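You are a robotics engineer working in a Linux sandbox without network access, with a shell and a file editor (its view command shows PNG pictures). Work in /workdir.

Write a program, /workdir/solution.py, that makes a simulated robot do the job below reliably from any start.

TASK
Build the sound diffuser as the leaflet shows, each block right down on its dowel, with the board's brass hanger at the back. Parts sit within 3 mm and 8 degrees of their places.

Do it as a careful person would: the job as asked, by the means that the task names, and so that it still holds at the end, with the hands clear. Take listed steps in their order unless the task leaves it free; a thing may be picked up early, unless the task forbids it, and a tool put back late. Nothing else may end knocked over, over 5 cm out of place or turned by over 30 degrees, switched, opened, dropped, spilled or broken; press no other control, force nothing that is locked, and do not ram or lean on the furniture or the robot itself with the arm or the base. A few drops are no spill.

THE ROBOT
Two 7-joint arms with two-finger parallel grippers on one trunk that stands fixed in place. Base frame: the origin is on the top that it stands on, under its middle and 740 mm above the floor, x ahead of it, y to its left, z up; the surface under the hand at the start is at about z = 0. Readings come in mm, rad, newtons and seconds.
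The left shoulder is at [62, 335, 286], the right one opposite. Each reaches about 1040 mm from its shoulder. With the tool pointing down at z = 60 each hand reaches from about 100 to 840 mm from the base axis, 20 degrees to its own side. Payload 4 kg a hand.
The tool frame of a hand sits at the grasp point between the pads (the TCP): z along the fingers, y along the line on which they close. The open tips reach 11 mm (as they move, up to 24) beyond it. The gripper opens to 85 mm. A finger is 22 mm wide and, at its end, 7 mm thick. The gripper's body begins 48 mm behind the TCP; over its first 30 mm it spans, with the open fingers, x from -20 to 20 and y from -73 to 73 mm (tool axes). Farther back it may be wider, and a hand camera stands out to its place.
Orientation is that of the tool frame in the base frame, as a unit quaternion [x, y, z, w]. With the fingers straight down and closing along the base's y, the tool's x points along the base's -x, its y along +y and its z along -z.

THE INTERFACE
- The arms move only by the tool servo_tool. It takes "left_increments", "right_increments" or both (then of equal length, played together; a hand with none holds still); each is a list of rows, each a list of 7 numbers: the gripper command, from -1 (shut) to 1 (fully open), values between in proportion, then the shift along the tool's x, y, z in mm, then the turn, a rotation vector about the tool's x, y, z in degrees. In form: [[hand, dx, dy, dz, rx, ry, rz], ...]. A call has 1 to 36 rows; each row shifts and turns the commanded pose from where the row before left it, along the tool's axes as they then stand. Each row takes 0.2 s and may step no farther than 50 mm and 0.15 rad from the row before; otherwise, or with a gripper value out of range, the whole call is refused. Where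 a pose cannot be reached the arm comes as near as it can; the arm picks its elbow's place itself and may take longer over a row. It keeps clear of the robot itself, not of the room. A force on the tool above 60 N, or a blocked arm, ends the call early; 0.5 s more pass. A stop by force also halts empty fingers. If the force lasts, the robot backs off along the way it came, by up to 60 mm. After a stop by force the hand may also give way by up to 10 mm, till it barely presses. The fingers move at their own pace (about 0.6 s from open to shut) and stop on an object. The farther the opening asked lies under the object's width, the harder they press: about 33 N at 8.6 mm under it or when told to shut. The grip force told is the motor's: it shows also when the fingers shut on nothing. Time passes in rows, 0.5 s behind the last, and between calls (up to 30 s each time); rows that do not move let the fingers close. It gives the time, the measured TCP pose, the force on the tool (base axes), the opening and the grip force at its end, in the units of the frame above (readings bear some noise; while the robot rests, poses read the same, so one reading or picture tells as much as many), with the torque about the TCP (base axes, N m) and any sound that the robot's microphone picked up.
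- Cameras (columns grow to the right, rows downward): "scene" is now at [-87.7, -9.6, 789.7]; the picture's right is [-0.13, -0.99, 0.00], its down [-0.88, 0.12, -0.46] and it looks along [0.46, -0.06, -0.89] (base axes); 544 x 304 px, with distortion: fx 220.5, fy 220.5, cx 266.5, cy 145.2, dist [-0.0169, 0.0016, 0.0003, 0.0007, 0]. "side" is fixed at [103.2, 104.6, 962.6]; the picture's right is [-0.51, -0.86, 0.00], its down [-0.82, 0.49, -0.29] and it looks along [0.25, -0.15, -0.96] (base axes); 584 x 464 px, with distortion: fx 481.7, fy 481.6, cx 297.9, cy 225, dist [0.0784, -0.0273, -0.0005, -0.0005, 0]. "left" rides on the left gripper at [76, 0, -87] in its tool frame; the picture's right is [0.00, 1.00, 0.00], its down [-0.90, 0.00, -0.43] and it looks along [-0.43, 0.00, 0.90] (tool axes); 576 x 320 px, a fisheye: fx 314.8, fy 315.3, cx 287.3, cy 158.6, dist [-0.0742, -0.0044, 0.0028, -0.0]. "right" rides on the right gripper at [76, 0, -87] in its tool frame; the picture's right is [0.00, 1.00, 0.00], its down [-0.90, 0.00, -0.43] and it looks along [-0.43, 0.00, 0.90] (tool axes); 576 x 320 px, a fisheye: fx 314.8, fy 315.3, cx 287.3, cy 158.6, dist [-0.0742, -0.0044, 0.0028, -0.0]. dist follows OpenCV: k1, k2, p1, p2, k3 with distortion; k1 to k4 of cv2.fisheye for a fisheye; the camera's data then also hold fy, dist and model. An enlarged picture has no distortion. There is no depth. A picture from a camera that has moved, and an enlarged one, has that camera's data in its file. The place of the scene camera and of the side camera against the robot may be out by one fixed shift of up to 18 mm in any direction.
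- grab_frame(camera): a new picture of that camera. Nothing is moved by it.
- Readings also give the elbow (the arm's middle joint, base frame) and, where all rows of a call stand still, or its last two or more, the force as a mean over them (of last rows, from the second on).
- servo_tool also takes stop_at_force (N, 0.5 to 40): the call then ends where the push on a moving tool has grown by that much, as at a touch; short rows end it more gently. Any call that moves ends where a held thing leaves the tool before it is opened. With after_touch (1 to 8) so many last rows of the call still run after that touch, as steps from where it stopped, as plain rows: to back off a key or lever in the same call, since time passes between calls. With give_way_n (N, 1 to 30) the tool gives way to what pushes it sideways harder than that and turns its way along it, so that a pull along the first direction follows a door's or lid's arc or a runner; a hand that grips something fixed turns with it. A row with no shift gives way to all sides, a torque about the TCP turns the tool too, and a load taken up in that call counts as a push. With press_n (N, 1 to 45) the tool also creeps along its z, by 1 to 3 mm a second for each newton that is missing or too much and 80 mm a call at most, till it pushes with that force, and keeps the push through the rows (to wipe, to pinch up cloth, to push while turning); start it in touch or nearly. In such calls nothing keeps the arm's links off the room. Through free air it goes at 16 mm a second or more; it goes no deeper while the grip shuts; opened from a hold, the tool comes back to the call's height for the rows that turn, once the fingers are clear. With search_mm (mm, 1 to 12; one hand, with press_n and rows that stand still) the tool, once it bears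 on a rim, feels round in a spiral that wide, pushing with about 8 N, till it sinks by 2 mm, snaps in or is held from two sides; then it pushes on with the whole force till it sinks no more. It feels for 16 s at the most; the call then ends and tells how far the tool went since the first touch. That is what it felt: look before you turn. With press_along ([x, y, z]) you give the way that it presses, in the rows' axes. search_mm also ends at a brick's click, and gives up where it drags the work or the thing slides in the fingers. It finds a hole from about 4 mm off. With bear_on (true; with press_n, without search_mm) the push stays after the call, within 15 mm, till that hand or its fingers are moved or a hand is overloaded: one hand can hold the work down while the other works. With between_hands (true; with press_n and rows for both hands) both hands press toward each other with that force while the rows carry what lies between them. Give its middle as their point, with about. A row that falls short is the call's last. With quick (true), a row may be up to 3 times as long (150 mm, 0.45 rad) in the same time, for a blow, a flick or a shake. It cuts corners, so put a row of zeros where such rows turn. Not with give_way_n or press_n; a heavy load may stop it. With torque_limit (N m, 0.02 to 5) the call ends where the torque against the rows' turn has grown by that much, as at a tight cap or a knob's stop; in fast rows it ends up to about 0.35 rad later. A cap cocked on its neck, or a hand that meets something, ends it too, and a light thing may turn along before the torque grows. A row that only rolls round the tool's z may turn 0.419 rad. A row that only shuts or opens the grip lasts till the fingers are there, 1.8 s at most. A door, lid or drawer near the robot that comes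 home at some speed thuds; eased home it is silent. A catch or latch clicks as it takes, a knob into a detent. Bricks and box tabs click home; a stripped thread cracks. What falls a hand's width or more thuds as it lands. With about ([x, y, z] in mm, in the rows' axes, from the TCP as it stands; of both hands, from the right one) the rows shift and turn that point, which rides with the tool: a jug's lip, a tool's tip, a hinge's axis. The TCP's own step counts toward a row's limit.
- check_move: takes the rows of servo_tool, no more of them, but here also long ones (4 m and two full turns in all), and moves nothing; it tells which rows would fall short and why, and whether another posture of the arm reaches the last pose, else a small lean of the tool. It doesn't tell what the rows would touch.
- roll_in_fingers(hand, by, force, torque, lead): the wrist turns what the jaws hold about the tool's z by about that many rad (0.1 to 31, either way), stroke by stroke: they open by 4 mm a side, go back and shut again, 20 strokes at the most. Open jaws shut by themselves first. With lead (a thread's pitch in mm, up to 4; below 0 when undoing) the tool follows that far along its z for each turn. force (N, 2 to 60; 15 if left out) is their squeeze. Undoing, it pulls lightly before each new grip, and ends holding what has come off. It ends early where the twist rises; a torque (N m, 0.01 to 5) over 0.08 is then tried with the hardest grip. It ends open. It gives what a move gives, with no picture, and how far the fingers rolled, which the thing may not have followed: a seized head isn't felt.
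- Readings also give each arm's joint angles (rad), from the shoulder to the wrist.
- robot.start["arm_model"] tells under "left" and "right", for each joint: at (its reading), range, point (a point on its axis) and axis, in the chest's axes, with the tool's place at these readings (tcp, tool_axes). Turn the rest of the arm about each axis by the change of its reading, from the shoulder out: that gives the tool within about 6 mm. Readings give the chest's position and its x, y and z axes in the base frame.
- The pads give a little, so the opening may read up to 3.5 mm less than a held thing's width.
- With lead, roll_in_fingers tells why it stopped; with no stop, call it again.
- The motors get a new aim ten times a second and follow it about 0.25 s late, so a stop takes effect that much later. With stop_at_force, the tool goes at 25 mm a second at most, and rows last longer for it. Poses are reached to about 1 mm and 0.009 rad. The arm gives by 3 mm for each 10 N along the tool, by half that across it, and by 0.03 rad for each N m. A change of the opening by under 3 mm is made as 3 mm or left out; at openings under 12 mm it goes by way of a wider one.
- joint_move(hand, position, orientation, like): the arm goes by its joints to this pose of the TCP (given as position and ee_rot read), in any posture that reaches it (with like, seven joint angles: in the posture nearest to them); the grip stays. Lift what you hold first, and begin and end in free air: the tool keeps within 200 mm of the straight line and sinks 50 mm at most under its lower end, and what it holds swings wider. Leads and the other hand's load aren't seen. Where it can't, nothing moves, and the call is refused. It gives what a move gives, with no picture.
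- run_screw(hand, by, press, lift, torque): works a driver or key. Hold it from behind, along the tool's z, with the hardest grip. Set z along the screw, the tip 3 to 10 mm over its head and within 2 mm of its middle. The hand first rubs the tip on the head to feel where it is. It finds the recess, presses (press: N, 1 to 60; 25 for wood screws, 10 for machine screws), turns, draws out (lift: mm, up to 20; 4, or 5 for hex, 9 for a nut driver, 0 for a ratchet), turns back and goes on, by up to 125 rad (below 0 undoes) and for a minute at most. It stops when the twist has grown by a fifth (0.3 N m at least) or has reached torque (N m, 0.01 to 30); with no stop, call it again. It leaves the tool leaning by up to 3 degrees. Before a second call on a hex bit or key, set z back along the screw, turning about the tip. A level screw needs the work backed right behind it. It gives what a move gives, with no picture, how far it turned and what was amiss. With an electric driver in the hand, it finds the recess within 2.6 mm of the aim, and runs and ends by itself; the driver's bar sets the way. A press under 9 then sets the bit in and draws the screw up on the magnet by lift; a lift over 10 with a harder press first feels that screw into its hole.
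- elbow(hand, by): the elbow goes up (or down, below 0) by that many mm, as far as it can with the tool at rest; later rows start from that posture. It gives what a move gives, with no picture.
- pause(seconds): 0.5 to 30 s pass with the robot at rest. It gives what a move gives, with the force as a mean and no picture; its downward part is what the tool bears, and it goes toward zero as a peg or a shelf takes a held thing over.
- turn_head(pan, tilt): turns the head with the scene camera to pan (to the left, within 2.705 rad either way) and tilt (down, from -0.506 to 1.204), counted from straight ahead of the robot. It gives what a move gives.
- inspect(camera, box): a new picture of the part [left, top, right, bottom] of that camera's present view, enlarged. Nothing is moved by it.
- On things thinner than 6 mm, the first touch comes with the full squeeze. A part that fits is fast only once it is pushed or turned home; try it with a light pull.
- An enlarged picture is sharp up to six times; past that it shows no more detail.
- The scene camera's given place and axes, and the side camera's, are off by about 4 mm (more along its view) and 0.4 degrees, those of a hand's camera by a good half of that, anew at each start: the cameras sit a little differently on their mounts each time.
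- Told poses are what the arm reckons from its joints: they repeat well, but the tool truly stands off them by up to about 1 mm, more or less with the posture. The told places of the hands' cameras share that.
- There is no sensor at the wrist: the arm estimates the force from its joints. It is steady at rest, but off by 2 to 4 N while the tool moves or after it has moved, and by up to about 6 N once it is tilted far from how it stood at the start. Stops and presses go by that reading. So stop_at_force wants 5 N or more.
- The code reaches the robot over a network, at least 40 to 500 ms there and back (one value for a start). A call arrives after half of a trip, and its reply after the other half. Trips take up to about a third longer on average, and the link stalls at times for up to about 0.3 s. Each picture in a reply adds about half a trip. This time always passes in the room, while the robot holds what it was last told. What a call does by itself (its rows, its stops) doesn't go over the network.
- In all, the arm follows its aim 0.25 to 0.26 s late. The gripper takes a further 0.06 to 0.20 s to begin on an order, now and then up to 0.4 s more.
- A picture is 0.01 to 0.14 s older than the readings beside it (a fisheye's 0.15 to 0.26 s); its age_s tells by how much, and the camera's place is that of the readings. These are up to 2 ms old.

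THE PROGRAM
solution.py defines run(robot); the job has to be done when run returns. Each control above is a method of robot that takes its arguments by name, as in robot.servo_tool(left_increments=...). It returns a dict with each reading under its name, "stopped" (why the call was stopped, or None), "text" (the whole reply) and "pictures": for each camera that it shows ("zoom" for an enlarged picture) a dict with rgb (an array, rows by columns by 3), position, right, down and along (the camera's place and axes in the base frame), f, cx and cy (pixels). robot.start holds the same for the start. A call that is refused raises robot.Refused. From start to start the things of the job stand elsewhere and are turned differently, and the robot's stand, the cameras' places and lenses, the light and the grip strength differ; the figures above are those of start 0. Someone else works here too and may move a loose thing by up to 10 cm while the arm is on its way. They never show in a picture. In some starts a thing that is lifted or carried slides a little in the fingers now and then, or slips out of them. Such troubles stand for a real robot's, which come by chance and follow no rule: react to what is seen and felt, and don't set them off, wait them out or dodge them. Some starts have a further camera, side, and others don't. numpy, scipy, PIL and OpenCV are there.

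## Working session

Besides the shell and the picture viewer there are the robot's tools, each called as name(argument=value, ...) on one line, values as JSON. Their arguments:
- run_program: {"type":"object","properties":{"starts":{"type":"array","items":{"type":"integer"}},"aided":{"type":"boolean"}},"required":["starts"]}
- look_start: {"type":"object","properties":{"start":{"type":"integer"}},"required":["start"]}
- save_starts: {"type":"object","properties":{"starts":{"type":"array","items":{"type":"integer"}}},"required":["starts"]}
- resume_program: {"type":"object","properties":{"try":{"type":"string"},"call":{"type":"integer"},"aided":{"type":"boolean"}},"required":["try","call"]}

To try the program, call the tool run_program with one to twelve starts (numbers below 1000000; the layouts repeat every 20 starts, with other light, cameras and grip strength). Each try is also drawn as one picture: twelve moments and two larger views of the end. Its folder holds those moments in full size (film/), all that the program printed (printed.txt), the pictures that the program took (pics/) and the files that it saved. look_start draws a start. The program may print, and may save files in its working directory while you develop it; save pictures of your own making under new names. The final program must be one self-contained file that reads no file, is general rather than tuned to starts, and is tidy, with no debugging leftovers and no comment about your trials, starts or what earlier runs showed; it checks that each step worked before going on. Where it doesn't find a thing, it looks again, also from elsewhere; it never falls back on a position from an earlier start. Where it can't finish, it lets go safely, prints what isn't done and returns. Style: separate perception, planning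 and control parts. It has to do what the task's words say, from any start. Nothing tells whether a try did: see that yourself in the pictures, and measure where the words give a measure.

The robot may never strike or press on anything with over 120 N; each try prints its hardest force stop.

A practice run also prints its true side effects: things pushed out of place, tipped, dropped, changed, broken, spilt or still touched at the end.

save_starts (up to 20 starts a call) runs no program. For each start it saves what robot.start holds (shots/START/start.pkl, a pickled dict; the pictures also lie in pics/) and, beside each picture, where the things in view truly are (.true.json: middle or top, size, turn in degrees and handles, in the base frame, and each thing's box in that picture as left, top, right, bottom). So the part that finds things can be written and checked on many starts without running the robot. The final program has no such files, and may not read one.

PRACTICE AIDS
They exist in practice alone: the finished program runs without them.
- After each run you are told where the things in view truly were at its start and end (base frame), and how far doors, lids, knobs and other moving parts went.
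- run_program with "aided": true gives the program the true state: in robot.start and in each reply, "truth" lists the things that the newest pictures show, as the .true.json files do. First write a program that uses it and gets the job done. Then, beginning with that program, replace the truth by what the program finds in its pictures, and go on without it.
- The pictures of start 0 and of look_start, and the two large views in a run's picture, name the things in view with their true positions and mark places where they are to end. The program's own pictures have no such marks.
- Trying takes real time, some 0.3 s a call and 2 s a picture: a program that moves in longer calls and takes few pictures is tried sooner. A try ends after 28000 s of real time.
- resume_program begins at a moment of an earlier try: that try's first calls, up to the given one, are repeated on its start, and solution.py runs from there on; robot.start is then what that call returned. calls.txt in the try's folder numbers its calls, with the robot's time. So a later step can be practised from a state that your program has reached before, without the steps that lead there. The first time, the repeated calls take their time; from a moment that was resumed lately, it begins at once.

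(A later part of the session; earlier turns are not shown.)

run_program(starts=[120,121,122,123,124,125,126,127,128,129,130,131])

```text
start 120: the program ran to its end; ended at 789 s after 303 calls; force stops 0; side effects: none; picture: runs/015_start120/film.png
truly, at the start (base frame, mm): dowel board middle [321.0, -21.0, 16.0], turned -91.0 degrees; short block middle [293.0, 210.0, 28.0], turned 94.0 degrees; tallest block middle [485.0, 211.0, 53.0], turned 135.0 degrees; shortest block middle [143.0, 202.0, 15.0], turned 96.0 degrees; tall block middle [387.0, 253.0, 40.0], turned 89.0 degrees; short block middle [311.0, 137.0, 28.0], turned 87.0 degrees; tall block middle [372.0, 182.0, 40.0], turned 77.0 degrees; shortest block middle [253.0, 141.0, 15.0], turned 98.0 degrees; tallest block middle [496.0, 74.0, 53.0], turned 94.0 degrees; short block middle [315.0, -201.0, 28.0], turned 72.0 degrees; tallest block middle [490.0, -82.0, 53.0], turned 106.0 degrees; shortest block middle [153.0, -157.0, 15.0], turned 72.0 degrees; tall block middle [423.0, -197.0, 40.0], turned 74.0 degrees; short block middle [305.0, -265.0, 28.0], turned 91.0 degrees; tallest block middle [455.0, -278.0, 53.0], turned 124.0 degrees; shortest block middle [214.0, -232.0, 15.0], turned 100.0 degrees
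truly, at the end (base frame, mm): dowel board middle [322.0, -21.0, 16.0], turned -91.0 degrees; short block middle [370.0, 58.0, 46.0], turned 89.0 degrees; tallest block middle [250.0, 60.0, 71.0], turned 89.0 degrees; shortest block middle [329.0, 18.0, 33.0], turned 90.0 degrees; tall block middle [290.0, 20.0, 58.0], turned 90.0 degrees; short block middle [250.0, 20.0, 46.0], turned 90.0 degrees; tall block middle [249.0, -21.0, 58.0], turned 0.0 degrees; shortest block middle [290.0, 59.0, 33.0], turned 89.0 degrees; tallest block middle [370.0, 18.0, 71.0], turned 90.0 degrees; short block middle [368.0, -102.0, 46.0], turned 90.0 degrees; tallest block middle [288.0, -61.0, 71.0], turned 89.0 degrees; shortest block middle [249.0, -61.0, 33.0], turned 89.0 degrees; tall block middle [330.0, 58.0, 58.0], turned 89.0 degrees; short block middle [289.0, -20.0, 46.0], turned 89.0 degrees; tallest block middle [329.0, -21.0, 71.0], turned 179.0 degrees; shortest block middle [289.0, -101.0, 33.0], turned 89.0 degrees
The diffuser is built.

start 121: the program ran to its end; ended at 718 s after 300 calls; force stops 0; side effects: none; picture: runs/015_start121/film.png
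truly, at the start (base frame, mm): dowel board middle [386.0, -32.0, 16.0], turned -83.0 degrees; short block middle [170.0, 169.0, 28.0], turned 66.0 degrees; tallest block middle [470.0, 208.0, 53.0], turned 74.0 degrees; shortest block middle [254.0, 227.0, 15.0], turned 79.0 degrees; tall block middle [381.0, 243.0, 40.0], turned 75.0 degrees; short block middle [302.0, 164.0, 28.0], turned 96.0 degrees; tall block middle [381.0, 162.0, 40.0], turned 63.0 degrees; shortest block middle [213.0, 102.0, 15.0], turned 100.0 degrees; tallest block middle [446.0, 137.0, 53.0], turned 109.0 degrees; short block middle [316.0, -206.0, 28.0], turned 99.0 degrees; tallest block middle [470.0, -199.0, 53.0], turned 106.0 degrees; shortest block middle [185.0, -79.0, 15.0], turned 113.0 degrees; tall block middle [387.0, -203.0, 40.0], turned 112.0 degrees; short block middle [292.0, -263.0, 28.0], turned 87.0 degrees; tallest block middle [459.0, -274.0, 53.0], turned 123.0 degrees; shortest block middle [221.0, -216.0, 15.0], turned 100.0 degrees
truly, at the end (base frame, mm): dowel board middle [428.0, -21.0, 16.0], turned -90.0 degrees; short block middle [475.0, 59.0, 46.0], turned 0.0 degrees; tallest block middle [356.0, 59.0, 71.0], turned 90.0 degrees; shortest block middle [435.0, 19.0, 33.0], turned 90.0 degrees; tall block middle [396.0, 19.0, 58.0], turned 90.0 degrees; short block middle [356.0, 19.0, 46.0], turned 90.0 degrees; tall block middle [435.0, 60.0, 58.0], turned 90.0 degrees; shortest block middle [355.0, -60.0, 33.0], turned 91.0 degrees; tallest block middle [475.0, 20.0, 71.0], turned 90.0 degrees; short block middle [475.0, -100.0, 46.0], turned -180.0 degrees; tallest block middle [435.0, -20.0, 71.0], turned 90.0 degrees; shortest block middle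 [476.0, -20.0, 33.0], turned -179.0 degrees; tall block middle [355.0, -21.0, 58.0], turned -180.0 degrees; short block middle [396.0, -21.0, 46.0], turned 90.0 degrees; tallest block middle [395.0, -60.0, 71.0], turned -180.0 degrees; shortest block middle [396.0, 59.0, 33.0], turned 90.0 degrees
Looking again: the hand met something on its way down.
The diffuser is built.

start 122: the program ran to its end; ended at 685 s after 295 calls; force stops 0; side effects: none; picture: runs/015_start122/film.png
truly, at the start (base frame, mm): dowel board middle [406.0, -238.0, 16.0], turned -90.0 degrees; short block middle [310.0, -5.0, 28.0], turned 86.0 degrees; tallest block middle [456.0, -3.0, 53.0], turned 85.0 degrees; shortest block middle [125.0, -21.0, 15.0], turned 90.0 degrees; tall block middle [371.0, 15.0, 40.0], turned 84.0 degrees; short block middle [244.0, -140.0, 28.0], turned 97.0 degrees; tall block middle [372.0, -43.0, 40.0], turned 83.0 degrees; shortest block middle [250.0, -15.0, 15.0], turned 110.0 degrees; tallest block middle [467.0, -76.0, 53.0], turned 111.0 degrees; short block middle [213.0, -317.0, 28.0], turned 59.0 degrees; tallest block middle [451.0, -402.0, 53.0], turned 60.0 degrees; shortest block middle [144.0, -294.0, 15.0], turned 115.0 degrees; tall block middle [378.0, -399.0, 40.0], turned 87.0 degrees; short block middle [301.0, -451.0, 28.0], turned 105.0 degrees; tallest block middle [469.0, -483.0, 53.0], turned 95.0 degrees; shortest block middle [225.0, -455.0, 15.0], turned 80.0 degrees
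truly, at the end (base frame, mm): dowel board middle [406.0, -238.0, 16.0], turned -90.0 degrees; short block middle [374.0, -238.0, 46.0], turned 90.0 degrees; tallest block middle [414.0, -239.0, 71.0], turned 90.0 degrees; shortest block middle [375.0, -158.0, 33.0], turned 90.0 degrees; tall block middle [334.0, -238.0, 58.0], turned 90.0 degrees; short block middle [334.0, -198.0, 46.0], turned 89.0 degrees; tall block middle [374.0, -198.0, 58.0], turned 91.0 degrees; shortest block middle [453.0, -239.0, 33.0], turned 89.0 degrees; tallest block middle [335.0, -158.0, 71.0], turned 89.0 degrees; short block middle [454.0, -159.0, 46.0], turned -1.0 degrees; tallest block middle [413.0, -318.0, 71.0], turned 89.0 degrees; shortest block middle [373.0, -318.0, 33.0], turned 180.0 degrees; tall block middle [414.0, -159.0, 58.0], turned 180.0 degrees; short block middle [413.0, -278.0, 46.0], turned 179.0 degrees; tallest block middle [454.0, -199.0, 71.0], turned 180.0 degrees; shortest block middle [414.0, -199.0, 33.0], turned 90.0 degrees
The diffuser is built.

start 123: the program ran to its end; ended at 779 s after 296 calls; force stops 0; side effects: none; picture: runs/015_start123/film.png
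truly, at the start (base frame, mm): dowel board middle [392.0, -28.0, 16.0], turned -92.0 degrees; short block middle [310.0, 235.0, 28.0], turned 107.0 degrees; tallest block middle [454.0, 215.0, 53.0], turned 82.0 degrees; shortest block middle [192.0, 198.0, 15.0], turned 101.0 degrees; tall block middle [393.0, 205.0, 40.0], turned 111.0 degrees; short block middle [234.0, 25.0, 28.0], turned 60.0 degrees; tall block middle [399.0, 136.0, 40.0], turned 101.0 degrees; shortest block middle [323.0, 146.0, 15.0], turned 96.0 degrees; tallest block middle [469.0, 139.0, 53.0], turned 92.0 degrees; short block middle [242.0, -137.0, 28.0], turned 86.0 degrees; tallest block middle [470.0, -187.0, 53.0], turned 100.0 degrees; shortest block middle [185.0, -209.0, 15.0], turned 84.0 degrees; tall block middle [402.0, -209.0, 40.0], turned 63.0 degrees; short block middle [333.0, -252.0, 28.0], turned 105.0 degrees; tallest block middle [492.0, -251.0, 53.0], turned 87.0 degrees; shortest block middle [242.0, -232.0, 15.0], turned 89.0 degrees
truly, at the end (base frame, mm): dowel board middle [392.0, -28.0, 16.0], turned -92.0 degrees; short block middle [271.0, 291.0, 39.0], turned 81.0 degrees; tallest block middle [454.0, 215.0, 53.0], turned 82.0 degrees; shortest block middle [362.0, 52.0, 33.0], turned 89.0 degrees; tall block middle [393.0, 205.0, 40.0], turned 111.0 degrees; short block middle [360.0, -27.0, 46.0], turned 88.0 degrees; tall block middle [399.0, 136.0, 40.0], turned 101.0 degrees; shortest block middle [440.0, -30.0, 33.0], turned -92.0 degrees; tallest block middle [469.0, 139.0, 53.0], turned 92.0 degrees; short block middle [437.0, -109.0, 46.0], turned 88.0 degrees; tallest block middle [470.0, -187.0, 53.0], turned 100.0 degrees; shortest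 block middle [319.0, -66.0, 33.0], turned 88.0 degrees; tall block middle [402.0, -209.0, 40.0], turned 63.0 degrees; short block middle [399.0, -69.0, 46.0], turned 88.0 degrees; tallest block middle [492.0, -251.0, 53.0], turned 87.0 degrees; shortest block middle [402.0, 12.0, 33.0], turned 88.0 degrees
Looking again: a block slipped out of the fingers.
Looking again: the fingers did not close on the part.
Looking again: a block slipped out of the fingers.
Looking again: no orange block is in reach.
Looking again: no orange block is in reach.
Looking again: no orange block is in reach.
Looking again: no orange block is in reach.
Looking again: no orange block is in reach.
Looking again: no orange block is in reach.
Looking again: no orange block is in reach.
Looking again: no orange block is in reach.
Looking again: no orange block is in reach.
The diffuser is not finished: no orange block is in reach.
Not fitted: the orange block in row 4 from the hanger, column 2.
Not fitted: the teal block in row 1 from the hanger, column 4.
Not fitted: the teal block in row 2 from the hanger, column 1.
Not fitted: the teal block in row 3 from the hanger, column 2.
Not fitted: the teal block in row 4 from the hanger, column 3.
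Not fitted: the teal block in row 4 from the hanger, column 5.
Not fitted: the black block in row 1 from the hanger, column 2.
Not fitted: the black block in row 2 from the hanger, column 3.
Not fitted: the black block in row 2 from the hanger, column 5.
Not fitted: the black block in row 3 from the hanger, column 4.
Not fitted: the black block in row 4 from the hanger, column 1.

start 124: the program ran to its end; ended at 691 s after 312 calls; force stops 0; side effects: none; picture: runs/015_start124/film.png
truly, at the start (base frame, mm): dowel board middle [361.0, -29.0, 16.0], turned -82.0 degrees; short block middle [326.0, 204.0, 28.0], turned -73.0 degrees; tallest block middle [461.0, 222.0, 53.0], turned 91.0 degrees; shortest block middle [225.0, 236.0, 15.0], turned 88.0 degrees; tall block middle [396.0, 196.0, 40.0], turned 97.0 degrees; short block middle [328.0, 140.0, 28.0], turned 92.0 degrees; tall block middle [388.0, 137.0, 40.0], turned 89.0 degrees; shortest block middle [168.0, 127.0, 15.0], turned 108.0 degrees; tallest block middle [468.0, 152.0, 53.0], turned 100.0 degrees; short block middle [289.0, -210.0, 28.0], turned 95.0 degrees; tallest block middle [472.0, -205.0, 53.0], turned 75.0 degrees; shortest block middle [129.0, -93.0, 15.0], turned 108.0 degrees; tall block middle [388.0, -203.0, 40.0], turned 79.0 degrees; short block middle [338.0, -272.0, 28.0], turned 80.0 degrees; tallest block middle [508.0, -296.0, 53.0], turned 100.0 degrees; shortest block middle [139.0, -199.0, 15.0], turned 54.0 degrees
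truly, at the end (base frame, mm): dowel board middle [361.0, -31.0, 16.0], turned -90.0 degrees; short block middle [408.0, 49.0, 46.0], turned -180.0 degrees; tallest block middle [288.0, 48.0, 71.0], turned 0.0 degrees; shortest block middle [368.0, 9.0, 33.0], turned 91.0 degrees; tall block middle [368.0, 49.0, 58.0], turned 90.0 degrees; short block middle [288.0, 9.0, 46.0], turned 90.0 degrees; tall block middle [328.0, 9.0, 58.0], turned 90.0 degrees; shortest block middle [328.0, 49.0, 33.0], turned 90.0 degrees; tallest block middle [408.0, 9.0, 71.0], turned 90.0 degrees; short block middle [329.0, -32.0, 46.0], turned 89.0 degrees; tallest block middle [369.0, -111.0, 71.0], turned 91.0 degrees; shortest block middle [288.0, -72.0, 33.0], turned 90.0 degrees; tall block middle [289.0, -111.0, 58.0], turned 91.0 degrees; short block middle [369.0, -72.0, 46.0], turned 91.0 degrees; tallest block middle [369.0, -31.0, 71.0], turned -180.0 degrees; shortest block middle [408.0, -31.0, 33.0], turned -89.0 degrees
The diffuser is built.

start 125: the program ran to its end; ended at 964 s after 400 calls; force stops 0; side effects: none; picture: runs/015_start125/film.png
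truly, at the start (base frame, mm): dowel board middle [393.0, -57.0, 16.0], turned -1.0 degrees; short block middle [172.0, 32.0, 28.0], turned 78.0 degrees; tallest block middle [449.0, 191.0, 53.0], turned 66.0 degrees; shortest block middle [250.0, 182.0, 15.0], turned 87.0 degrees; tall block middle [382.0, 151.0, 40.0], turned 92.0 degrees; short block middle [308.0, 118.0, 28.0], turned 74.0 degrees; tall block middle [385.0, 91.0, 40.0], turned 88.0 degrees; shortest block middle [232.0, 7.0, 15.0], turned 91.0 degrees; tallest block middle [452.0, 97.0, 53.0], turned 112.0 degrees; short block middle [304.0, -215.0, 28.0], turned -117.0 degrees; tallest block middle [462.0, -231.0, 53.0], turned 109.0 degrees; shortest block middle [218.0, -163.0, 15.0], turned 48.0 degrees; tall block middle [392.0, -221.0, 40.0], turned 59.0 degrees; short block middle [328.0, -307.0, 28.0], turned 105.0 degrees; tallest block middle [481.0, -325.0, 53.0], turned 100.0 degrees; shortest block middle [227.0, -302.0, 15.0], turned 70.0 degrees
truly, at the end (base frame, mm): dowel board middle [399.0, -58.0, 16.0], turned -90.0 degrees; short block middle [447.0, 22.0, 46.0], turned 90.0 degrees; tallest block middle [447.0, -18.0, 71.0], turned 90.0 degrees; shortest block middle [447.0, -59.0, 33.0], turned 89.0 degrees; tall block middle [327.0, -57.0, 58.0], turned 90.0 degrees; short block middle [327.0, -18.0, 46.0], turned 90.0 degrees; tall block middle [407.0, 21.0, 58.0], turned 89.0 degrees; shortest block middle [406.0, -19.0, 33.0], turned 90.0 degrees; tallest block middle [406.0, -59.0, 71.0], turned 90.0 degrees; short block middle [406.0, -98.0, 46.0], turned -90.0 degrees; tallest block middle [327.0, 22.0, 71.0], turned 180.0 degrees; shortest block middle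 [366.0, -138.0, 33.0], turned 90.0 degrees; tall block middle [367.0, -18.0, 58.0], turned 90.0 degrees; short block middle [367.0, -58.0, 46.0], turned 180.0 degrees; tallest block middle [406.0, -138.0, 71.0], turned 180.0 degrees; shortest block middle [327.0, -98.0, 33.0], turned 90.0 degrees
Looking again: the right arm did not arrive (stopped (right hand): the held thing left the tool; the commanded pose is now the measured one).
Looking again: a block did not go down on its dowel.
The diffuser is built.

start 126: the program ran to its end; ended at 928 s after 408 calls; force stops 0; side effects: none; picture: runs/015_start126/film.png
truly, at the start (base frame, mm): dowel board middle [375.0, -141.0, 16.0], turned -93.0 degrees; short block middle [290.0, 128.0, 28.0], turned 82.0 degrees; tallest block middle [452.0, 105.0, 53.0], turned 111.0 degrees; shortest block middle [158.0, -3.0, 15.0], turned 110.0 degrees; tall block middle [380.0, 94.0, 40.0], turned 82.0 degrees; short block middle [210.0, -94.0, 28.0], turned 94.0 degrees; tall block middle [377.0, 29.0, 40.0], turned 88.0 degrees; shortest block middle [297.0, 45.0, 15.0], turned 76.0 degrees; tallest block middle [448.0, 35.0, 53.0], turned 103.0 degrees; short block middle [295.0, -301.0, 28.0], turned 83.0 degrees; tallest block middle [481.0, -303.0, 53.0], turned 84.0 degrees; shortest block middle [144.0, -244.0, 15.0], turned 83.0 degrees; tall block middle [371.0, -296.0, 40.0], turned 90.0 degrees; short block middle [334.0, -372.0, 28.0], turned 81.0 degrees; tallest block middle [495.0, -398.0, 53.0], turned 82.0 degrees; shortest block middle [174.0, -303.0, 15.0], turned 101.0 degrees
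truly, at the end (base frame, mm): dowel board middle [375.0, -141.0, 16.0], turned -93.0 degrees; short block middle [343.0, -138.0, 46.0], turned 87.0 degrees; tallest block middle [307.0, -56.0, 71.0], turned -4.0 degrees; shortest block middle [422.0, -143.0, 33.0], turned 87.0 degrees; tall block middle [387.0, -61.0, 58.0], turned 86.0 degrees; short block middle [305.0, -96.0, 46.0], turned 87.0 degrees; tall block middle [344.0, -99.0, 58.0], turned 87.0 degrees; shortest block middle [385.0, -101.0, 33.0], turned 87.0 degrees; tallest block middle [425.0, -103.0, 71.0], turned 86.0 degrees; short block middle [380.0, -181.0, 46.0], turned 86.0 degrees; tallest block middle [378.0, -221.0, 71.0], turned 86.0 degrees; shortest block middle [337.0, -218.0, 33.0], turned 87.0 degrees; tall block middle [303.0, -136.0, 58.0], turned 87.0 degrees; short block middle [426.0, -63.0, 46.0], turned -4.0 degrees; tallest block middle [383.0, -141.0, 71.0], turned 87.0 degrees; shortest block middle [300.0, -177.0, 33.0], turned 177.0 degrees
Looking again: a block slipped out of the fingers.
Looking again: the fingers did not close on the part.
Looking again: the right arm did not arrive (stopped in row 5 (right hand): the held thing left the tool; the commanded pose is now the measured one).
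The diffuser is built.

start 127: the program ran to its end; ended at 3405 s after 1386 calls; force stops 0; side effects: none; picture: runs/015_start127/film.png
truly, at the start (base frame, mm): dowel board middle [374.0, -78.0, 16.0], turned -85.0 degrees; short block middle [301.0, 151.0, 28.0], turned 117.0 degrees; tallest block middle [485.0, 165.0, 53.0], turned 67.0 degrees; shortest block middle [147.0, 87.0, 15.0], turned 78.0 degrees; tall block middle [389.0, 172.0, 40.0], turned 143.0 degrees; short block middle [199.0, -31.0, 28.0], turned 65.0 degrees; tall block middle [392.0, 90.0, 40.0], turned 87.0 degrees; shortest block middle [247.0, 85.0, 15.0], turned 88.0 degrees; tallest block middle [478.0, 93.0, 53.0], turned 65.0 degrees; short block middle [339.0, -241.0, 28.0], turned 102.0 degrees; tallest block middle [470.0, -248.0, 53.0], turned 81.0 degrees; shortest block middle [246.0, -242.0, 15.0], turned 112.0 degrees; tall block middle [399.0, -258.0, 40.0], turned 102.0 degrees; short block middle [293.0, -317.0, 28.0], turned 88.0 degrees; tallest block middle [475.0, -329.0, 53.0], turned 90.0 degrees; shortest block middle [154.0, -313.0, 15.0], turned 124.0 degrees
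truly, at the end (base frame, mm): dowel board middle [374.0, -78.0, 16.0], turned -85.0 degrees; short block middle [299.0, -44.0, 46.0], turned 95.0 degrees; tallest block middle [296.0, -4.0, 71.0], turned 4.0 degrees; shortest block middle [336.0, -1.0, 33.0], turned 95.0 degrees; tall block middle [339.0, -40.0, 58.0], turned 95.0 degrees; short block middle [415.0, 6.0, 46.0], turned 5.0 degrees; tall block middle [375.0, 2.0, 58.0], turned 95.0 degrees; shortest block middle [379.0, -37.0, 33.0], turned 95.0 degrees; tallest block middle [418.0, -34.0, 71.0], turned 95.0 degrees; short block middle [386.0, -117.0, 46.0], turned 95.0 degrees; tallest block middle [389.0, -157.0, 71.0], turned 95.0 degrees; shortest block middle [421.0, -74.0, 33.0], turned 95.0 degrees; tall block middle [309.0, -164.0, 58.0], turned 95.0 degrees; short block middle [428.0, -153.0, 46.0], turned -175.0 degrees; tallest block middle [346.0, -120.0, 71.0], turned 94.0 degrees; shortest block middle [305.0, -124.0, 33.0], turned -175.0 degrees
Looking again: a cream block is missing.
Looking again: a cream block is missing.
Looking again: a cream block is missing.
Looking again: a cream block is missing.
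Looking again: a cream block is missing.
Looking again: a cream block is missing.
Looking again: a cream block is missing.
Looking again: a cream block is missing.
Looking again: a cream block is missing.
The diffuser is not finished: a cream block is missing.
Not fitted: the cream block in row 1 from the hanger, column 3.

start 128: the program ran to its end; ended at 991 s after 427 calls; force stops 0; side effects: none; picture: runs/015_start128/film.png
truly, at the start (base frame, mm): dowel board middle [383.0, -71.0, 16.0], turned 87.0 degrees; short block middle [296.0, 164.0, 28.0], turned 107.0 degrees; tallest block middle [470.0, 177.0, 53.0], turned 76.0 degrees; shortest block middle [120.0, 120.0, 15.0], turned 81.0 degrees; tall block middle [367.0, 145.0, 40.0], turned 103.0 degrees; short block middle [188.0, -9.0, 28.0], turned 69.0 degrees; tall block middle [374.0, 88.0, 40.0], turned 91.0 degrees; shortest block middle [182.0, 77.0, 15.0], turned 76.0 degrees; tallest block middle [445.0, 117.0, 53.0], turned 92.0 degrees; short block middle [201.0, -184.0, 28.0], turned 90.0 degrees; tallest block middle [453.0, -259.0, 53.0], turned 106.0 degrees; shortest block middle [135.0, -183.0, 15.0], turned 71.0 degrees; tall block middle [381.0, -241.0, 40.0], turned 83.0 degrees; short block middle [173.0, -294.0, 28.0], turned 86.0 degrees; tallest block middle [484.0, -347.0, 53.0], turned 111.0 degrees; shortest block middle [302.0, -287.0, 15.0], turned 59.0 degrees
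truly, at the end (base frame, mm): dowel board middle [390.0, -70.0, 16.0], turned -90.0 degrees; short block middle [357.0, -70.0, 46.0], turned 90.0 degrees; tallest block middle [319.0, 10.0, 71.0], turned 0.0 degrees; shortest block middle [358.0, 10.0, 33.0], turned 90.0 degrees; tall block middle [399.0, 9.0, 58.0], turned 90.0 degrees; short block middle [397.0, -111.0, 46.0], turned -1.0 degrees; tall block middle [358.0, -30.0, 58.0], turned 90.0 degrees; shortest block middle [398.0, -30.0, 33.0], turned 90.0 degrees; tallest block middle [397.0, -150.0, 71.0], turned 89.0 degrees; short block middle [318.0, -30.0, 46.0], turned 89.0 degrees; tallest block middle [357.0, -110.0, 71.0], turned 90.0 degrees; shortest block middle [317.0, -109.0, 33.0], turned 90.0 degrees; tall block middle [437.0, -111.0, 58.0], turned 89.0 degrees; short block middle [439.0, 9.0, 46.0], turned -1.0 degrees; tallest block middle [397.0, -71.0, 71.0], turned 180.0 degrees; shortest block middle [437.0, -71.0, 33.0], turned 90.0 degrees
Looking again: the right arm did not arrive (stopped in row 5 (right hand): the held thing left the tool; the commanded pose is now the measured one).
Looking again: a block slipped out of the fingers.
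The diffuser is built.

start 129: the program ran to its end; ended at 722 s after 322 calls; force stops 0; side effects: none; picture: runs/015_start129/film.png
truly, at the start (base frame, mm): dowel board middle [373.0, -80.0, 16.0], turned -90.0 degrees; short block middle [302.0, 154.0, 28.0], turned 81.0 degrees; tallest block middle [439.0, 155.0, 53.0], turned 119.0 degrees; shortest block middle [151.0, 61.0, 15.0], turned 101.0 degrees; tall block middle [373.0, 162.0, 40.0], turned 87.0 degrees; short block middle [306.0, 96.0, 28.0], turned 88.0 degrees; tall block middle [365.0, 83.0, 40.0], turned 86.0 degrees; shortest block middle [230.0, 88.0, 15.0], turned 111.0 degrees; tallest block middle [447.0, 77.0, 53.0], turned 76.0 degrees; short block middle [303.0, -249.0, 28.0], turned 40.0 degrees; tallest block middle [440.0, -252.0, 53.0], turned 75.0 degrees; shortest block middle [166.0, -227.0, 15.0], turned 84.0 degrees; tall block middle [378.0, -249.0, 40.0], turned 87.0 degrees; short block middle [294.0, -332.0, 28.0], turned 71.0 degrees; tallest block middle [479.0, -330.0, 53.0], turned 96.0 degrees; shortest block middle [184.0, -332.0, 15.0], turned 88.0 degrees
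truly, at the end (base frame, mm): dowel board middle [373.0, -80.0, 16.0], turned -90.0 degrees; short block middle [300.0, -39.0, 46.0], turned 90.0 degrees; tallest block middle [420.0, -40.0, 71.0], turned 89.0 degrees; shortest block middle [420.0, -80.0, 33.0], turned 0.0 degrees; tall block middle [340.0, -40.0, 58.0], turned 90.0 degrees; short block middle [380.0, -120.0, 46.0], turned 90.0 degrees; tall block middle [380.0, 0.0, 58.0], turned 91.0 degrees; shortest block middle [380.0, -40.0, 33.0], turned 90.0 degrees; tallest block middle [300.0, 0.0, 71.0], turned 90.0 degrees; short block middle [340.0, -79.0, 46.0], turned 90.0 degrees; tallest block middle [340.0, -120.0, 71.0], turned 90.0 degrees; shortest block middle [340.0, 0.0, 33.0], turned 90.0 degrees; tall block middle [420.0, -120.0, 58.0], turned 90.0 degrees; short block middle [420.0, 0.0, 46.0], turned -180.0 degrees; tallest block middle [380.0, -80.0, 71.0], turned 90.0 degrees; shortest block middle [300.0, -120.0, 33.0], turned 91.0 degrees
Looking again: the fingers did not close on the part.
Looking again: the right arm did not arrive (stopped in row 5 (right hand): the held thing left the tool; the commanded pose is now the measured one).
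The diffuser is built.

start 130: the program ran to its end; ended at 1047 s after 433 calls; force stops 0; side effects: none; picture: runs/015_start130/film.png
truly, at the start (base frame, mm): dowel board middle [352.0, -327.0, 16.0], turned -87.0 degrees; short block middle [337.0, -78.0, 28.0], turned 88.0 degrees; tallest block middle [462.0, -84.0, 53.0], turned 70.0 degrees; shortest block middle [232.0, -73.0, 15.0], turned 54.0 degrees; tall block middle [395.0, -83.0, 40.0], turned 105.0 degrees; short block middle [300.0, -148.0, 28.0], turned 119.0 degrees; tall block middle [423.0, -148.0, 40.0], turned 88.0 degrees; shortest block middle [125.0, -229.0, 15.0], turned 69.0 degrees; tallest block middle [486.0, -152.0, 53.0], turned 97.0 degrees; short block middle [303.0, -496.0, 28.0], turned 89.0 degrees; tallest block middle [446.0, -507.0, 53.0], turned 63.0 degrees; shortest block middle [138.0, -405.0, 15.0], turned 107.0 degrees; tall block middle [375.0, -510.0, 40.0], turned 90.0 degrees; short block middle [299.0, -578.0, 28.0], turned 68.0 degrees; tallest block middle [438.0, -582.0, 53.0], turned 92.0 degrees; shortest block middle [104.0, -492.0, 15.0], turned 64.0 degrees
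truly, at the end (base frame, mm): dowel board middle [352.0, -327.0, 16.0], turned -87.0 degrees; short block middle [278.0, -291.0, 46.0], turned -87.0 degrees; tallest block middle [360.0, -326.0, 71.0], turned 2.0 degrees; shortest block middle [316.0, -248.0, 33.0], turned 3.0 degrees; tall block middle [356.0, -247.0, 58.0], turned 93.0 degrees; short block middle [396.0, -245.0, 46.0], turned 93.0 degrees; tall block middle [279.0, -331.0, 58.0], turned 3.0 degrees; shortest block middle [399.0, -325.0, 33.0], turned 92.0 degrees; tallest block middle [397.0, -285.0, 71.0], turned 92.0 degrees; short block middle [361.0, -367.0, 46.0], turned 93.0 degrees; tallest block middle [321.0, -368.0, 71.0], turned 92.0 degrees; shortest block middle [281.0, -370.0, 33.0], turned -87.0 degrees; tall block middle [317.0, -289.0, 58.0], turned 93.0 degrees; short block middle [319.0, -329.0, 46.0], turned 92.0 degrees; tallest block middle [363.0, -406.0, 71.0], turned 93.0 degrees; shortest block middle [358.0, -287.0, 33.0], turned 94.0 degrees
Looking again: the fingers did not close on the part.
Looking again: a block slipped out of the fingers.
Looking again: a block slipped out of the fingers.
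Looking again: the right arm did not arrive (stopped in row 6 (right hand): the held thing left the tool; the commanded pose is now the measured one).
The diffuser is built.

start 131: the program ran to its end; ended at 1155 s after 446 calls; force stops 0; side effects: none; picture: runs/015_start131/film.png
truly, at the start (base frame, mm): dowel board middle [347.0, -136.0, 16.0], turned -88.0 degrees; short block middle [299.0, 123.0, 28.0], turned 76.0 degrees; tallest block middle [438.0, 146.0, 53.0], turned 98.0 degrees; shortest block middle [234.0, 94.0, 15.0], turned 97.0 degrees; tall block middle [367.0, 124.0, 40.0], turned 112.0 degrees; short block middle [302.0, 33.0, 28.0], turned 91.0 degrees; tall block middle [364.0, 29.0, 40.0], turned 96.0 degrees; shortest block middle [112.0, -66.0, 15.0], turned 61.0 degrees; tallest block middle [452.0, 74.0, 53.0], turned 69.0 degrees; short block middle [304.0, -304.0, 28.0], turned 103.0 degrees; tallest block middle [481.0, -295.0, 53.0], turned 114.0 degrees; shortest block middle [196.0, -261.0, 15.0], turned 89.0 degrees; tall block middle [372.0, -308.0, 40.0], turned 88.0 degrees; short block middle [310.0, -369.0, 28.0], turned 87.0 degrees; tallest block middle [443.0, -380.0, 53.0], turned 92.0 degrees; shortest block middle [199.0, -341.0, 15.0], turned 119.0 degrees
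truly, at the end (base frame, mm): dowel board middle [347.0, -135.0, 16.0], turned -88.0 degrees; short block middle [392.0, -54.0, 46.0], turned 92.0 degrees; tallest block middle [393.0, -94.0, 71.0], turned 92.0 degrees; shortest block middle [312.0, -56.0, 33.0], turned 92.0 degrees; tall block middle [314.0, -97.0, 58.0], turned 92.0 degrees; short block middle [274.0, -98.0, 46.0], turned 92.0 degrees; tall block middle [352.0, -56.0, 58.0], turned 92.0 degrees; shortest block middle [354.0, -95.0, 33.0], turned 91.0 degrees; tallest block middle [272.0, -58.0, 71.0], turned 92.0 degrees; short block middle [315.0, -136.0, 46.0], turned 92.0 degrees; tallest block middle [354.0, -135.0, 71.0], turned -178.0 degrees; shortest block middle [276.0, -178.0, 33.0], turned 92.0 degrees; tall block middle [275.0, -138.0, 58.0], turned 92.0 degrees; short block middle [356.0, -175.0, 46.0], turned 92.0 degrees; tallest block middle [357.0, -215.0, 71.0], turned 92.0 degrees; shortest block middle [394.0, -134.0, 33.0], turned -178.0 degrees
Looking again: the fingers did not close on the part.
Looking again: a cream block is missing.
The diffuser is built.
```

View /workdir/runs/015_start123/film.png

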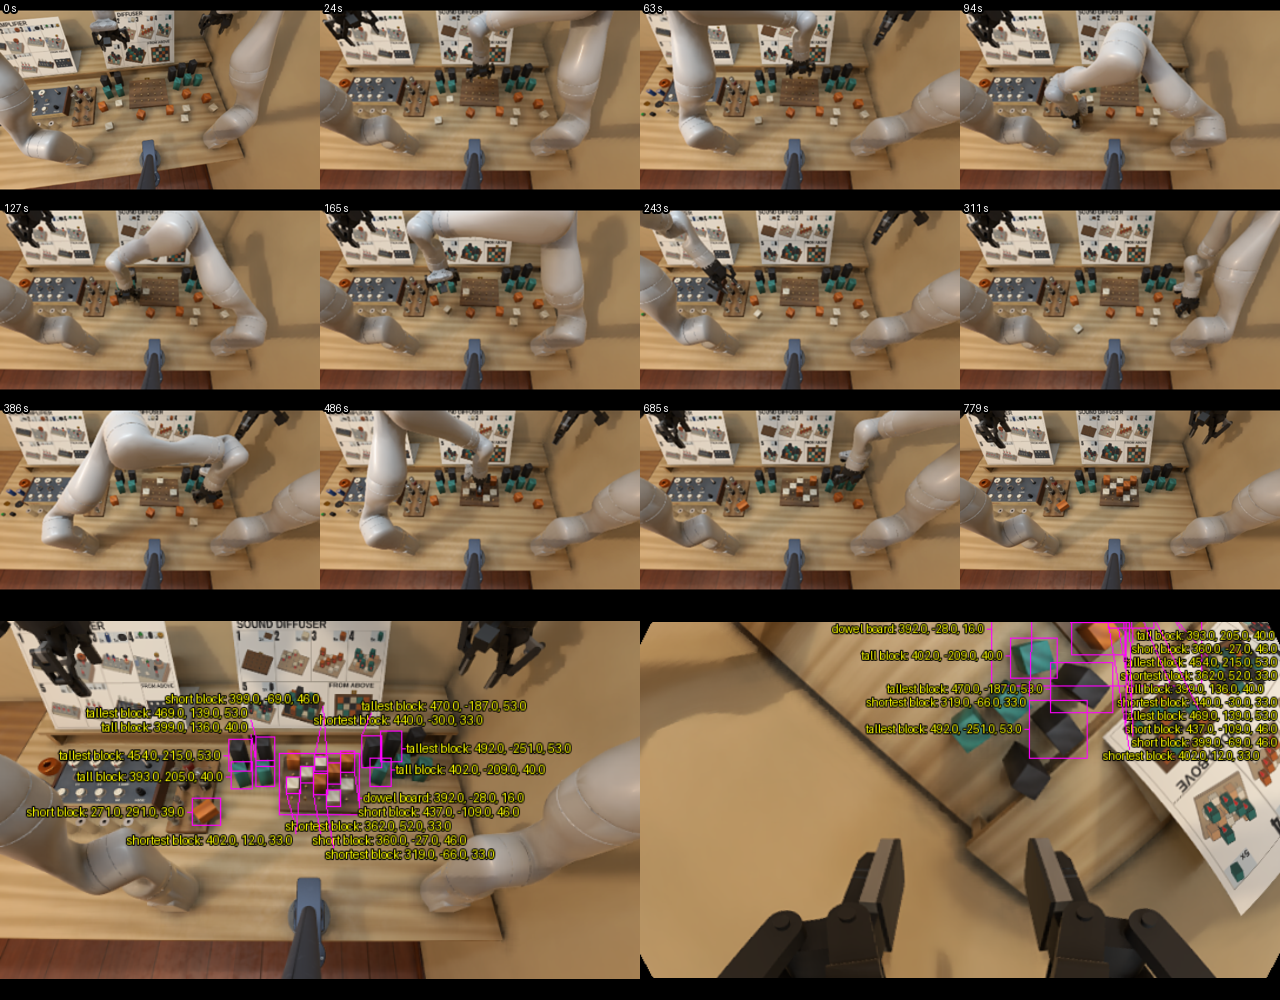

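View /workdir/runs/015_start127/film.png

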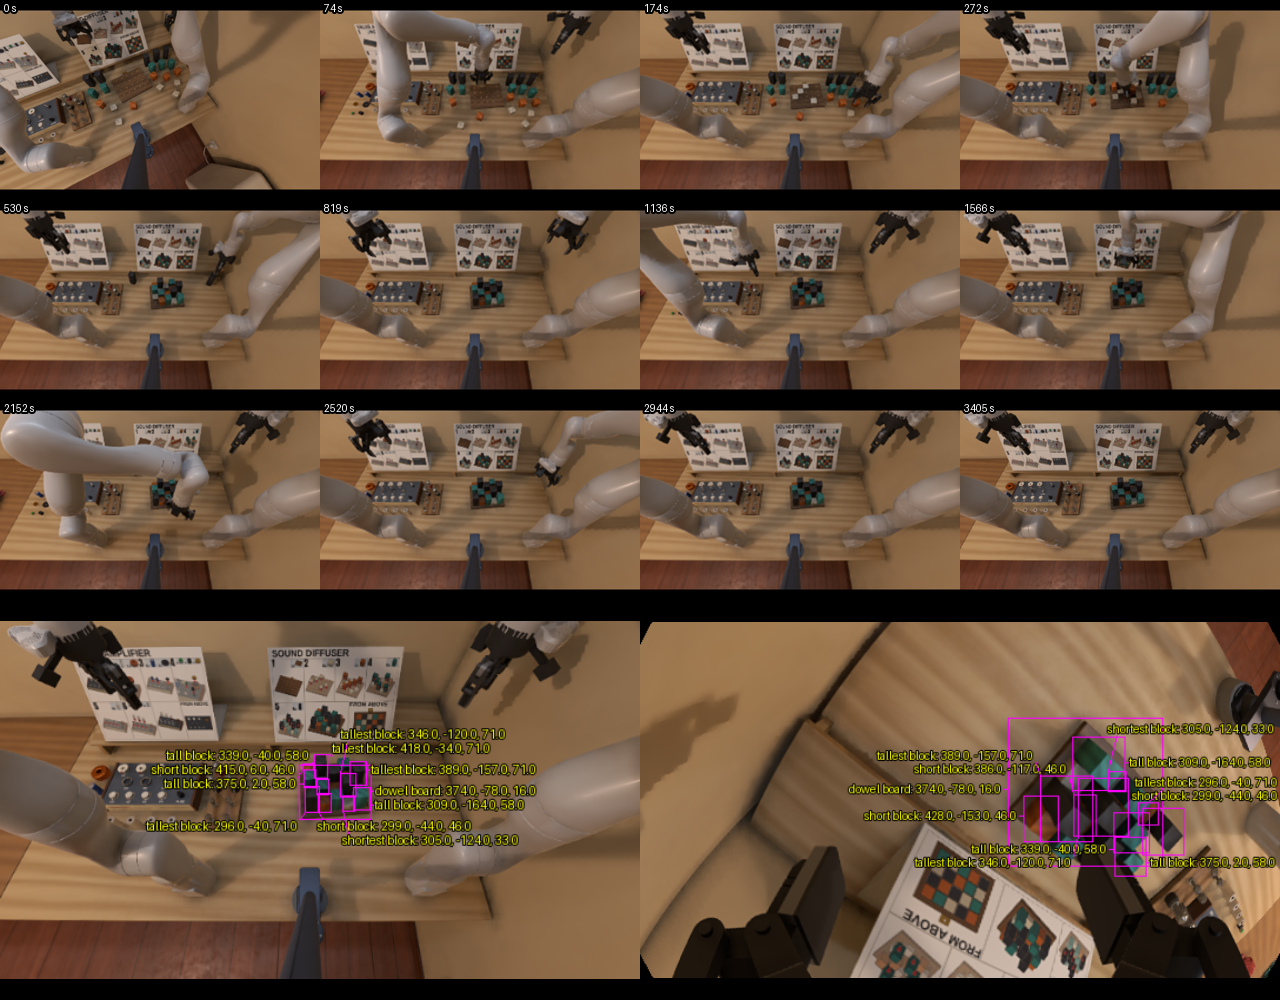

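```bash
cd /workdir && cp -r src src_015 && cp solution.py solution_015.py && ls runs/015_start123 runs/015_start127 && ls runs/015_start123/pics | wc -l && ls runs/015_start127/pics | wc -l && cat dev.py && cat rv.py crop.py an.py seg.py
```

```text
runs/015_start123:
calls.txt
film
film.png
pics
printed.txt
solution.py

runs/015_start127:
calls.txt
film
film.png
pics
printed.txt
solution.py
252
1300


# ---------------- development hooks
import time as _time, traceback as _tb, pickle as _pk, os as _os
np.set_printoptions(precision=1, suppress=True, linewidth=200)
_S = {'n': 0, 'pic': 0, 't0': _time.time()}
def _log(*a):
    with open('log.txt', 'a') as f: print(*a, file=f)
def _p6(T): return np.r_[T[:3, 3], np.degrees(Rotation.from_matrix(T[:3, :3]).as_rotvec())]
def _hook(cls, name, after):
    old = getattr(cls, name) if cls else globals()[name]
    def new(*a, **k):
        r = old(*a, **k)
        try: after(r, *a, **k)
        except Exception: _log(_tb.format_exc())
        return r
    setattr(cls, name, new) if cls else globals().__setitem__(name, new)
def _call(r, self, control, **k):
    _S['n'] += 1; R = self.readings
    side = k.get('hand') or ('left' if 'left_increments' in k else 'right')
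    _log('  #%d %.0fs %s %s' % (_S['n'], R['time_s'], control[:5], side[0]), np.array(R[side + '_position']), 'F', np.array(R[side + '_ft_force']), 'w', R[side + '_opening'],
         *[x for x in ('stop_at_force', 'search_mm') if x in k], *(['JOINTS', np.round(R[side + '_joint angles'], 2).tolist(), np.round(k['like'], 2).tolist(), _S.get(side)] if 'like' in k and np.abs(np.subtract(R[side + '_joint angles'], k['like'])).max() > .15 else []), (r or '')[:110], *[l for l in R['text'].split('\n') if 'sound' in l or 'heard' in l or 'first touch' in l])
    _S[side] = np.round(R[side + '_joint angles'], 2).tolist()
_hook(Body, 'call', _call)
_ocall = Body.call
def _call2(self, control, **k):
    try: return _ocall(self, control, **k)
    except Setback:
        if 'like' in k: _log('   REFUSED', k['hand'], np.round(self.arms[k['hand']].joints, 2).tolist(), np.round(k['like'], 2).tolist(), np.round(self.arms[OTHER[k['hand']]].joints, 2).tolist())
        raise
Body.call = _call2
def _look(v, self, camera, window=None):
    _S['n'] += 1; _S['pic'] += 1; site = _S['job'].site
    _log('  #%d look %s pic %d' % (_S['n'], camera, _S['pic']))
    _pk.dump(dict(png=cv2.imencode('.png', v.rgb.astype(np.uint8))[1], camera=camera, f=v.f, centre=v.centre, told=v.told, pose=v.pose,
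                  robot=[(b.pose, b.half) for b in v.robot_boxes], board=site.board, seated=dict(site.seated), plan=site.plan, wall=site.wall, low=site.low, high=site.high,
                  loose=[(b.kind, b.pose, b.match, b.grain, b.sure) for b in site.loose], tools={s: a.pose for s, a in self.arms.items()}, truth=_S.get('truth')), open('view%03d.pkl' % _S['pic'], 'wb'))
_hook(Body, 'look', _look)
_hook(Body, 'face_table', lambda *a: _S.__setitem__('n', _S['n'] + 1))
_hook(Planner, 'next_transfer', lambda t, *a, **k: _log('NEXT', t and (t.block.kind, t.side, t.block.pose[:3, 3], np.round(t.block.pose[:3, 2] * 10), t.cell or t.goal[:3, 3], 'cost %.1f lean %.0f' % (t.cost, np.degrees(tilt(t.block.pose @ t.grasp))), t.opening)))
_hook(None, 'ends_vote', lambda r, views, b, s: (len(views) > 1 or r < .5 or not b.standing) and _log('    ENDS %.2f' % r, len(views), np.round(b.pose[:3, 2] * 10)))
_hook(Reach, 'route', lambda r, *a: r and len(r) > 1 and _log('    route', len(r)))
_hook(Site, 'scrutinise', lambda r, self, views, xy: _log('    SCRUT', xy, len(views), 'lack', [self.lacking(k) for k in KINDS], 'seated', len(self.seated), *[(b.kind, b.pose[:3, 3], np.round(b.pose[:3, 2] * 100), '%.2f' % b.match) for b in self.loose if not b.standing]))
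_hook(Site, 'check_seat', lambda r, self, views, cell: r or _log('    UNSEAT', cell))
_hook(Job, 'push_home', lambda r, self, arm, home: _log('    push', r, _p6(arm.pose @ inverse(home))[3:], (arm.pose - home)[:3, 3]))
_hook(None, 'held_pose', lambda h, view, block, tool, *a: _log('    held m%.2f' % h.match, _p6(make_pose(block.pose[:3, 3], tool[:3, :3]) @ np.eye(4) * 0 + inverse(make_pose(block.pose[:3, 3], tool[:3, :3])) @ h.pose @ inverse(block.pose) @ make_pose(block.pose[:3, 3], tool[:3, :3]))))
_hook(None, 'fit_board', lambda r, *a, **k: _S.setdefault('bm', []).append('%.2f' % r[1]))
_hook(Site, 'refit_board', lambda r, self, *a: _log('    board', r, *_S.pop('bm')[-6:], _p6(self.board)[[0, 1, 5]]))
_hook(Site, 'take_in', lambda r, self, view, *a, **k: _log('    loose', [len(self.blocks(k)) for k in KINDS], 'lack', [self.lacking(k) for k in KINDS], 'wall', self.wall, 'weak', [(b.kind, b.xy, round(b.match, 2)) for b in self.loose if b.match < .5]))
_oinit = Setback.__init__
def _sinit(self, *a): _log('!!!', type(self).__name__, *a); Exception.__init__(self, *a)
Setback.__init__ = _sinit
_hook(Job, '__init__', lambda r, self, robot: _S.__setitem__('job', self))
_run = run
def run(robot):
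    import builtins
    globals()['print'] = lambda *a, **k: builtins.print(*a, **k) if k else (a[0][:3] in ('Not', 'Loo') or _log('PRINT', *a), 'diffuser' in a[0] or 'CRASH' in a[0]) [1] and builtins.print(*a)
    ins = robot.inspect
    class R:
        def __getattr__(self, n): return getattr(robot, n)
        def inspect(self, **k):
            r = ins(**k); _S['truth'] = r.get('truth'); return r
    try: _run(R())
    except Exception: _log(_tb.format_exc()); print('CRASH', _tb.format_exc()[-300:])
    _log('END real %.0f cpu %.0f' % (_time.time() - _S['t0'], _time.process_time()))
from viz import *
import pickle,sys
def load(run,n):
    d=pickle.load(open(f'runs/{run}/view{n:03d}.pkl','rb'));T=d['told']
    pic=dict(rgb=cv2.imdecode(d['png'],1),f=d['f'],cx=d['centre'][0]+.5,cy=d['centre'][1]+.5,position=T[:3,3],right=T[:3,0],down=T[:3,1],along=T[:3,2])
    v=View(pic,d['camera'],inverse(T)@d['pose'],[Box(*b) for b in d['robot']])
    S=Site();S.board=d['board'];S.seated=d['seated'];S.plan=d['plan'];S.wall=d['wall'];S.low=d['low'];S.high=d['high'];S.loose=[Block(*b) for b in d['loose']]
    return v,S,d
if __name__=='__main__':
    ims=[]
    for a in sys.argv[3:]:
        if '_' in a: run=a;continue
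        v,S,d=load(run,int(a.rstrip('r')));im=draw(v,S.solids() if S.board is not None and a[-1]!='r' else []);cv2.putText(im,run[4:]+' '+a,(5,20),0,.6,(255,255,255),2);ims.append(im)
    mont(ims,int(sys.argv[1]),'v/r.png',float(sys.argv[2]))
from rv import *
# crop.py cols half(mm) run x,y,z n n n ...
ims=[]
for a in sys.argv[3:]:
    if '_' in a: run=a;continue
    if ',' in a: P=np.array(a.split(','),float);continue
    v,S,d=load(run,int(a));uv=v.project(P);r=float(sys.argv[2])/v.grain(P);k=120/r
    im=cv2.warpAffine(v.rgb[...,::-1].astype(np.uint8),np.array([[k,0,120-k*uv[0]],[0,k,120-k*uv[1]]]),(240,240),flags=cv2.INTER_CUBIC)
    cv2.putText(im,a,(3,15),0,.5,(255,255,255),1);ims.append(im)
mont(ims,int(sys.argv[1]),'v/r.png',1)
import sys,glob,re,numpy as np
for f in sorted(glob.glob(f'runs/{sys.argv[1]}*/log.txt')):
    T=open(f).read();out=[]
    for seg in T.split('NEXT')[1:]:
        m=re.match(r" \('(\w)\w*', '(\w).*lean (\d+)",seg)
        if not m: out.append('NONE');continue
        H=[(float(a),np.array(b.split(),float)) for a,b in re.findall(r'held m([\d.]+) \[(.*?)\]',seg)]
        s=m[1]+m[2].upper()+('^'+m[3] if m[3]!='0' else '')
        for a,h in H:
            if np.abs(h).max()>1.5 or a<.6: s+='(%.2f:%.1f,%.1f,%.1f,%.0f°)'%(a,*h[[0,1,2,4]])
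        s+='R'*(len(H)-1)+'p'*seg.count('push False')+'T'*(not re.search(r'\(\d, \d\)',seg.split('\n')[0]))+'X'*seg.count('SCRUT')+'D'*seg.count('DROP')+'S'*seg.count('left the tool')+'!'*seg.count('!!!');out.append(s)
    print(f.split('/')[1],*out,re.findall('END real.*',T))
import sys,re
for a in sys.argv[1:]:
    if '_' in a: S=open(f'runs/{a}/log.txt').read().split('NEXT');continue
    for l in ('NEXT'+S[int(a)+1]).split('\n'):
        if l and 'loose' not in l: print(re.sub(r'\s+',' ',l.replace('stop_at_force','G').replace('the force on the tool changed by as much as was asked','TOUCH').split('; the comm')[0].replace('stopped in row','row').replace(' hand)',')'))[:170])
```

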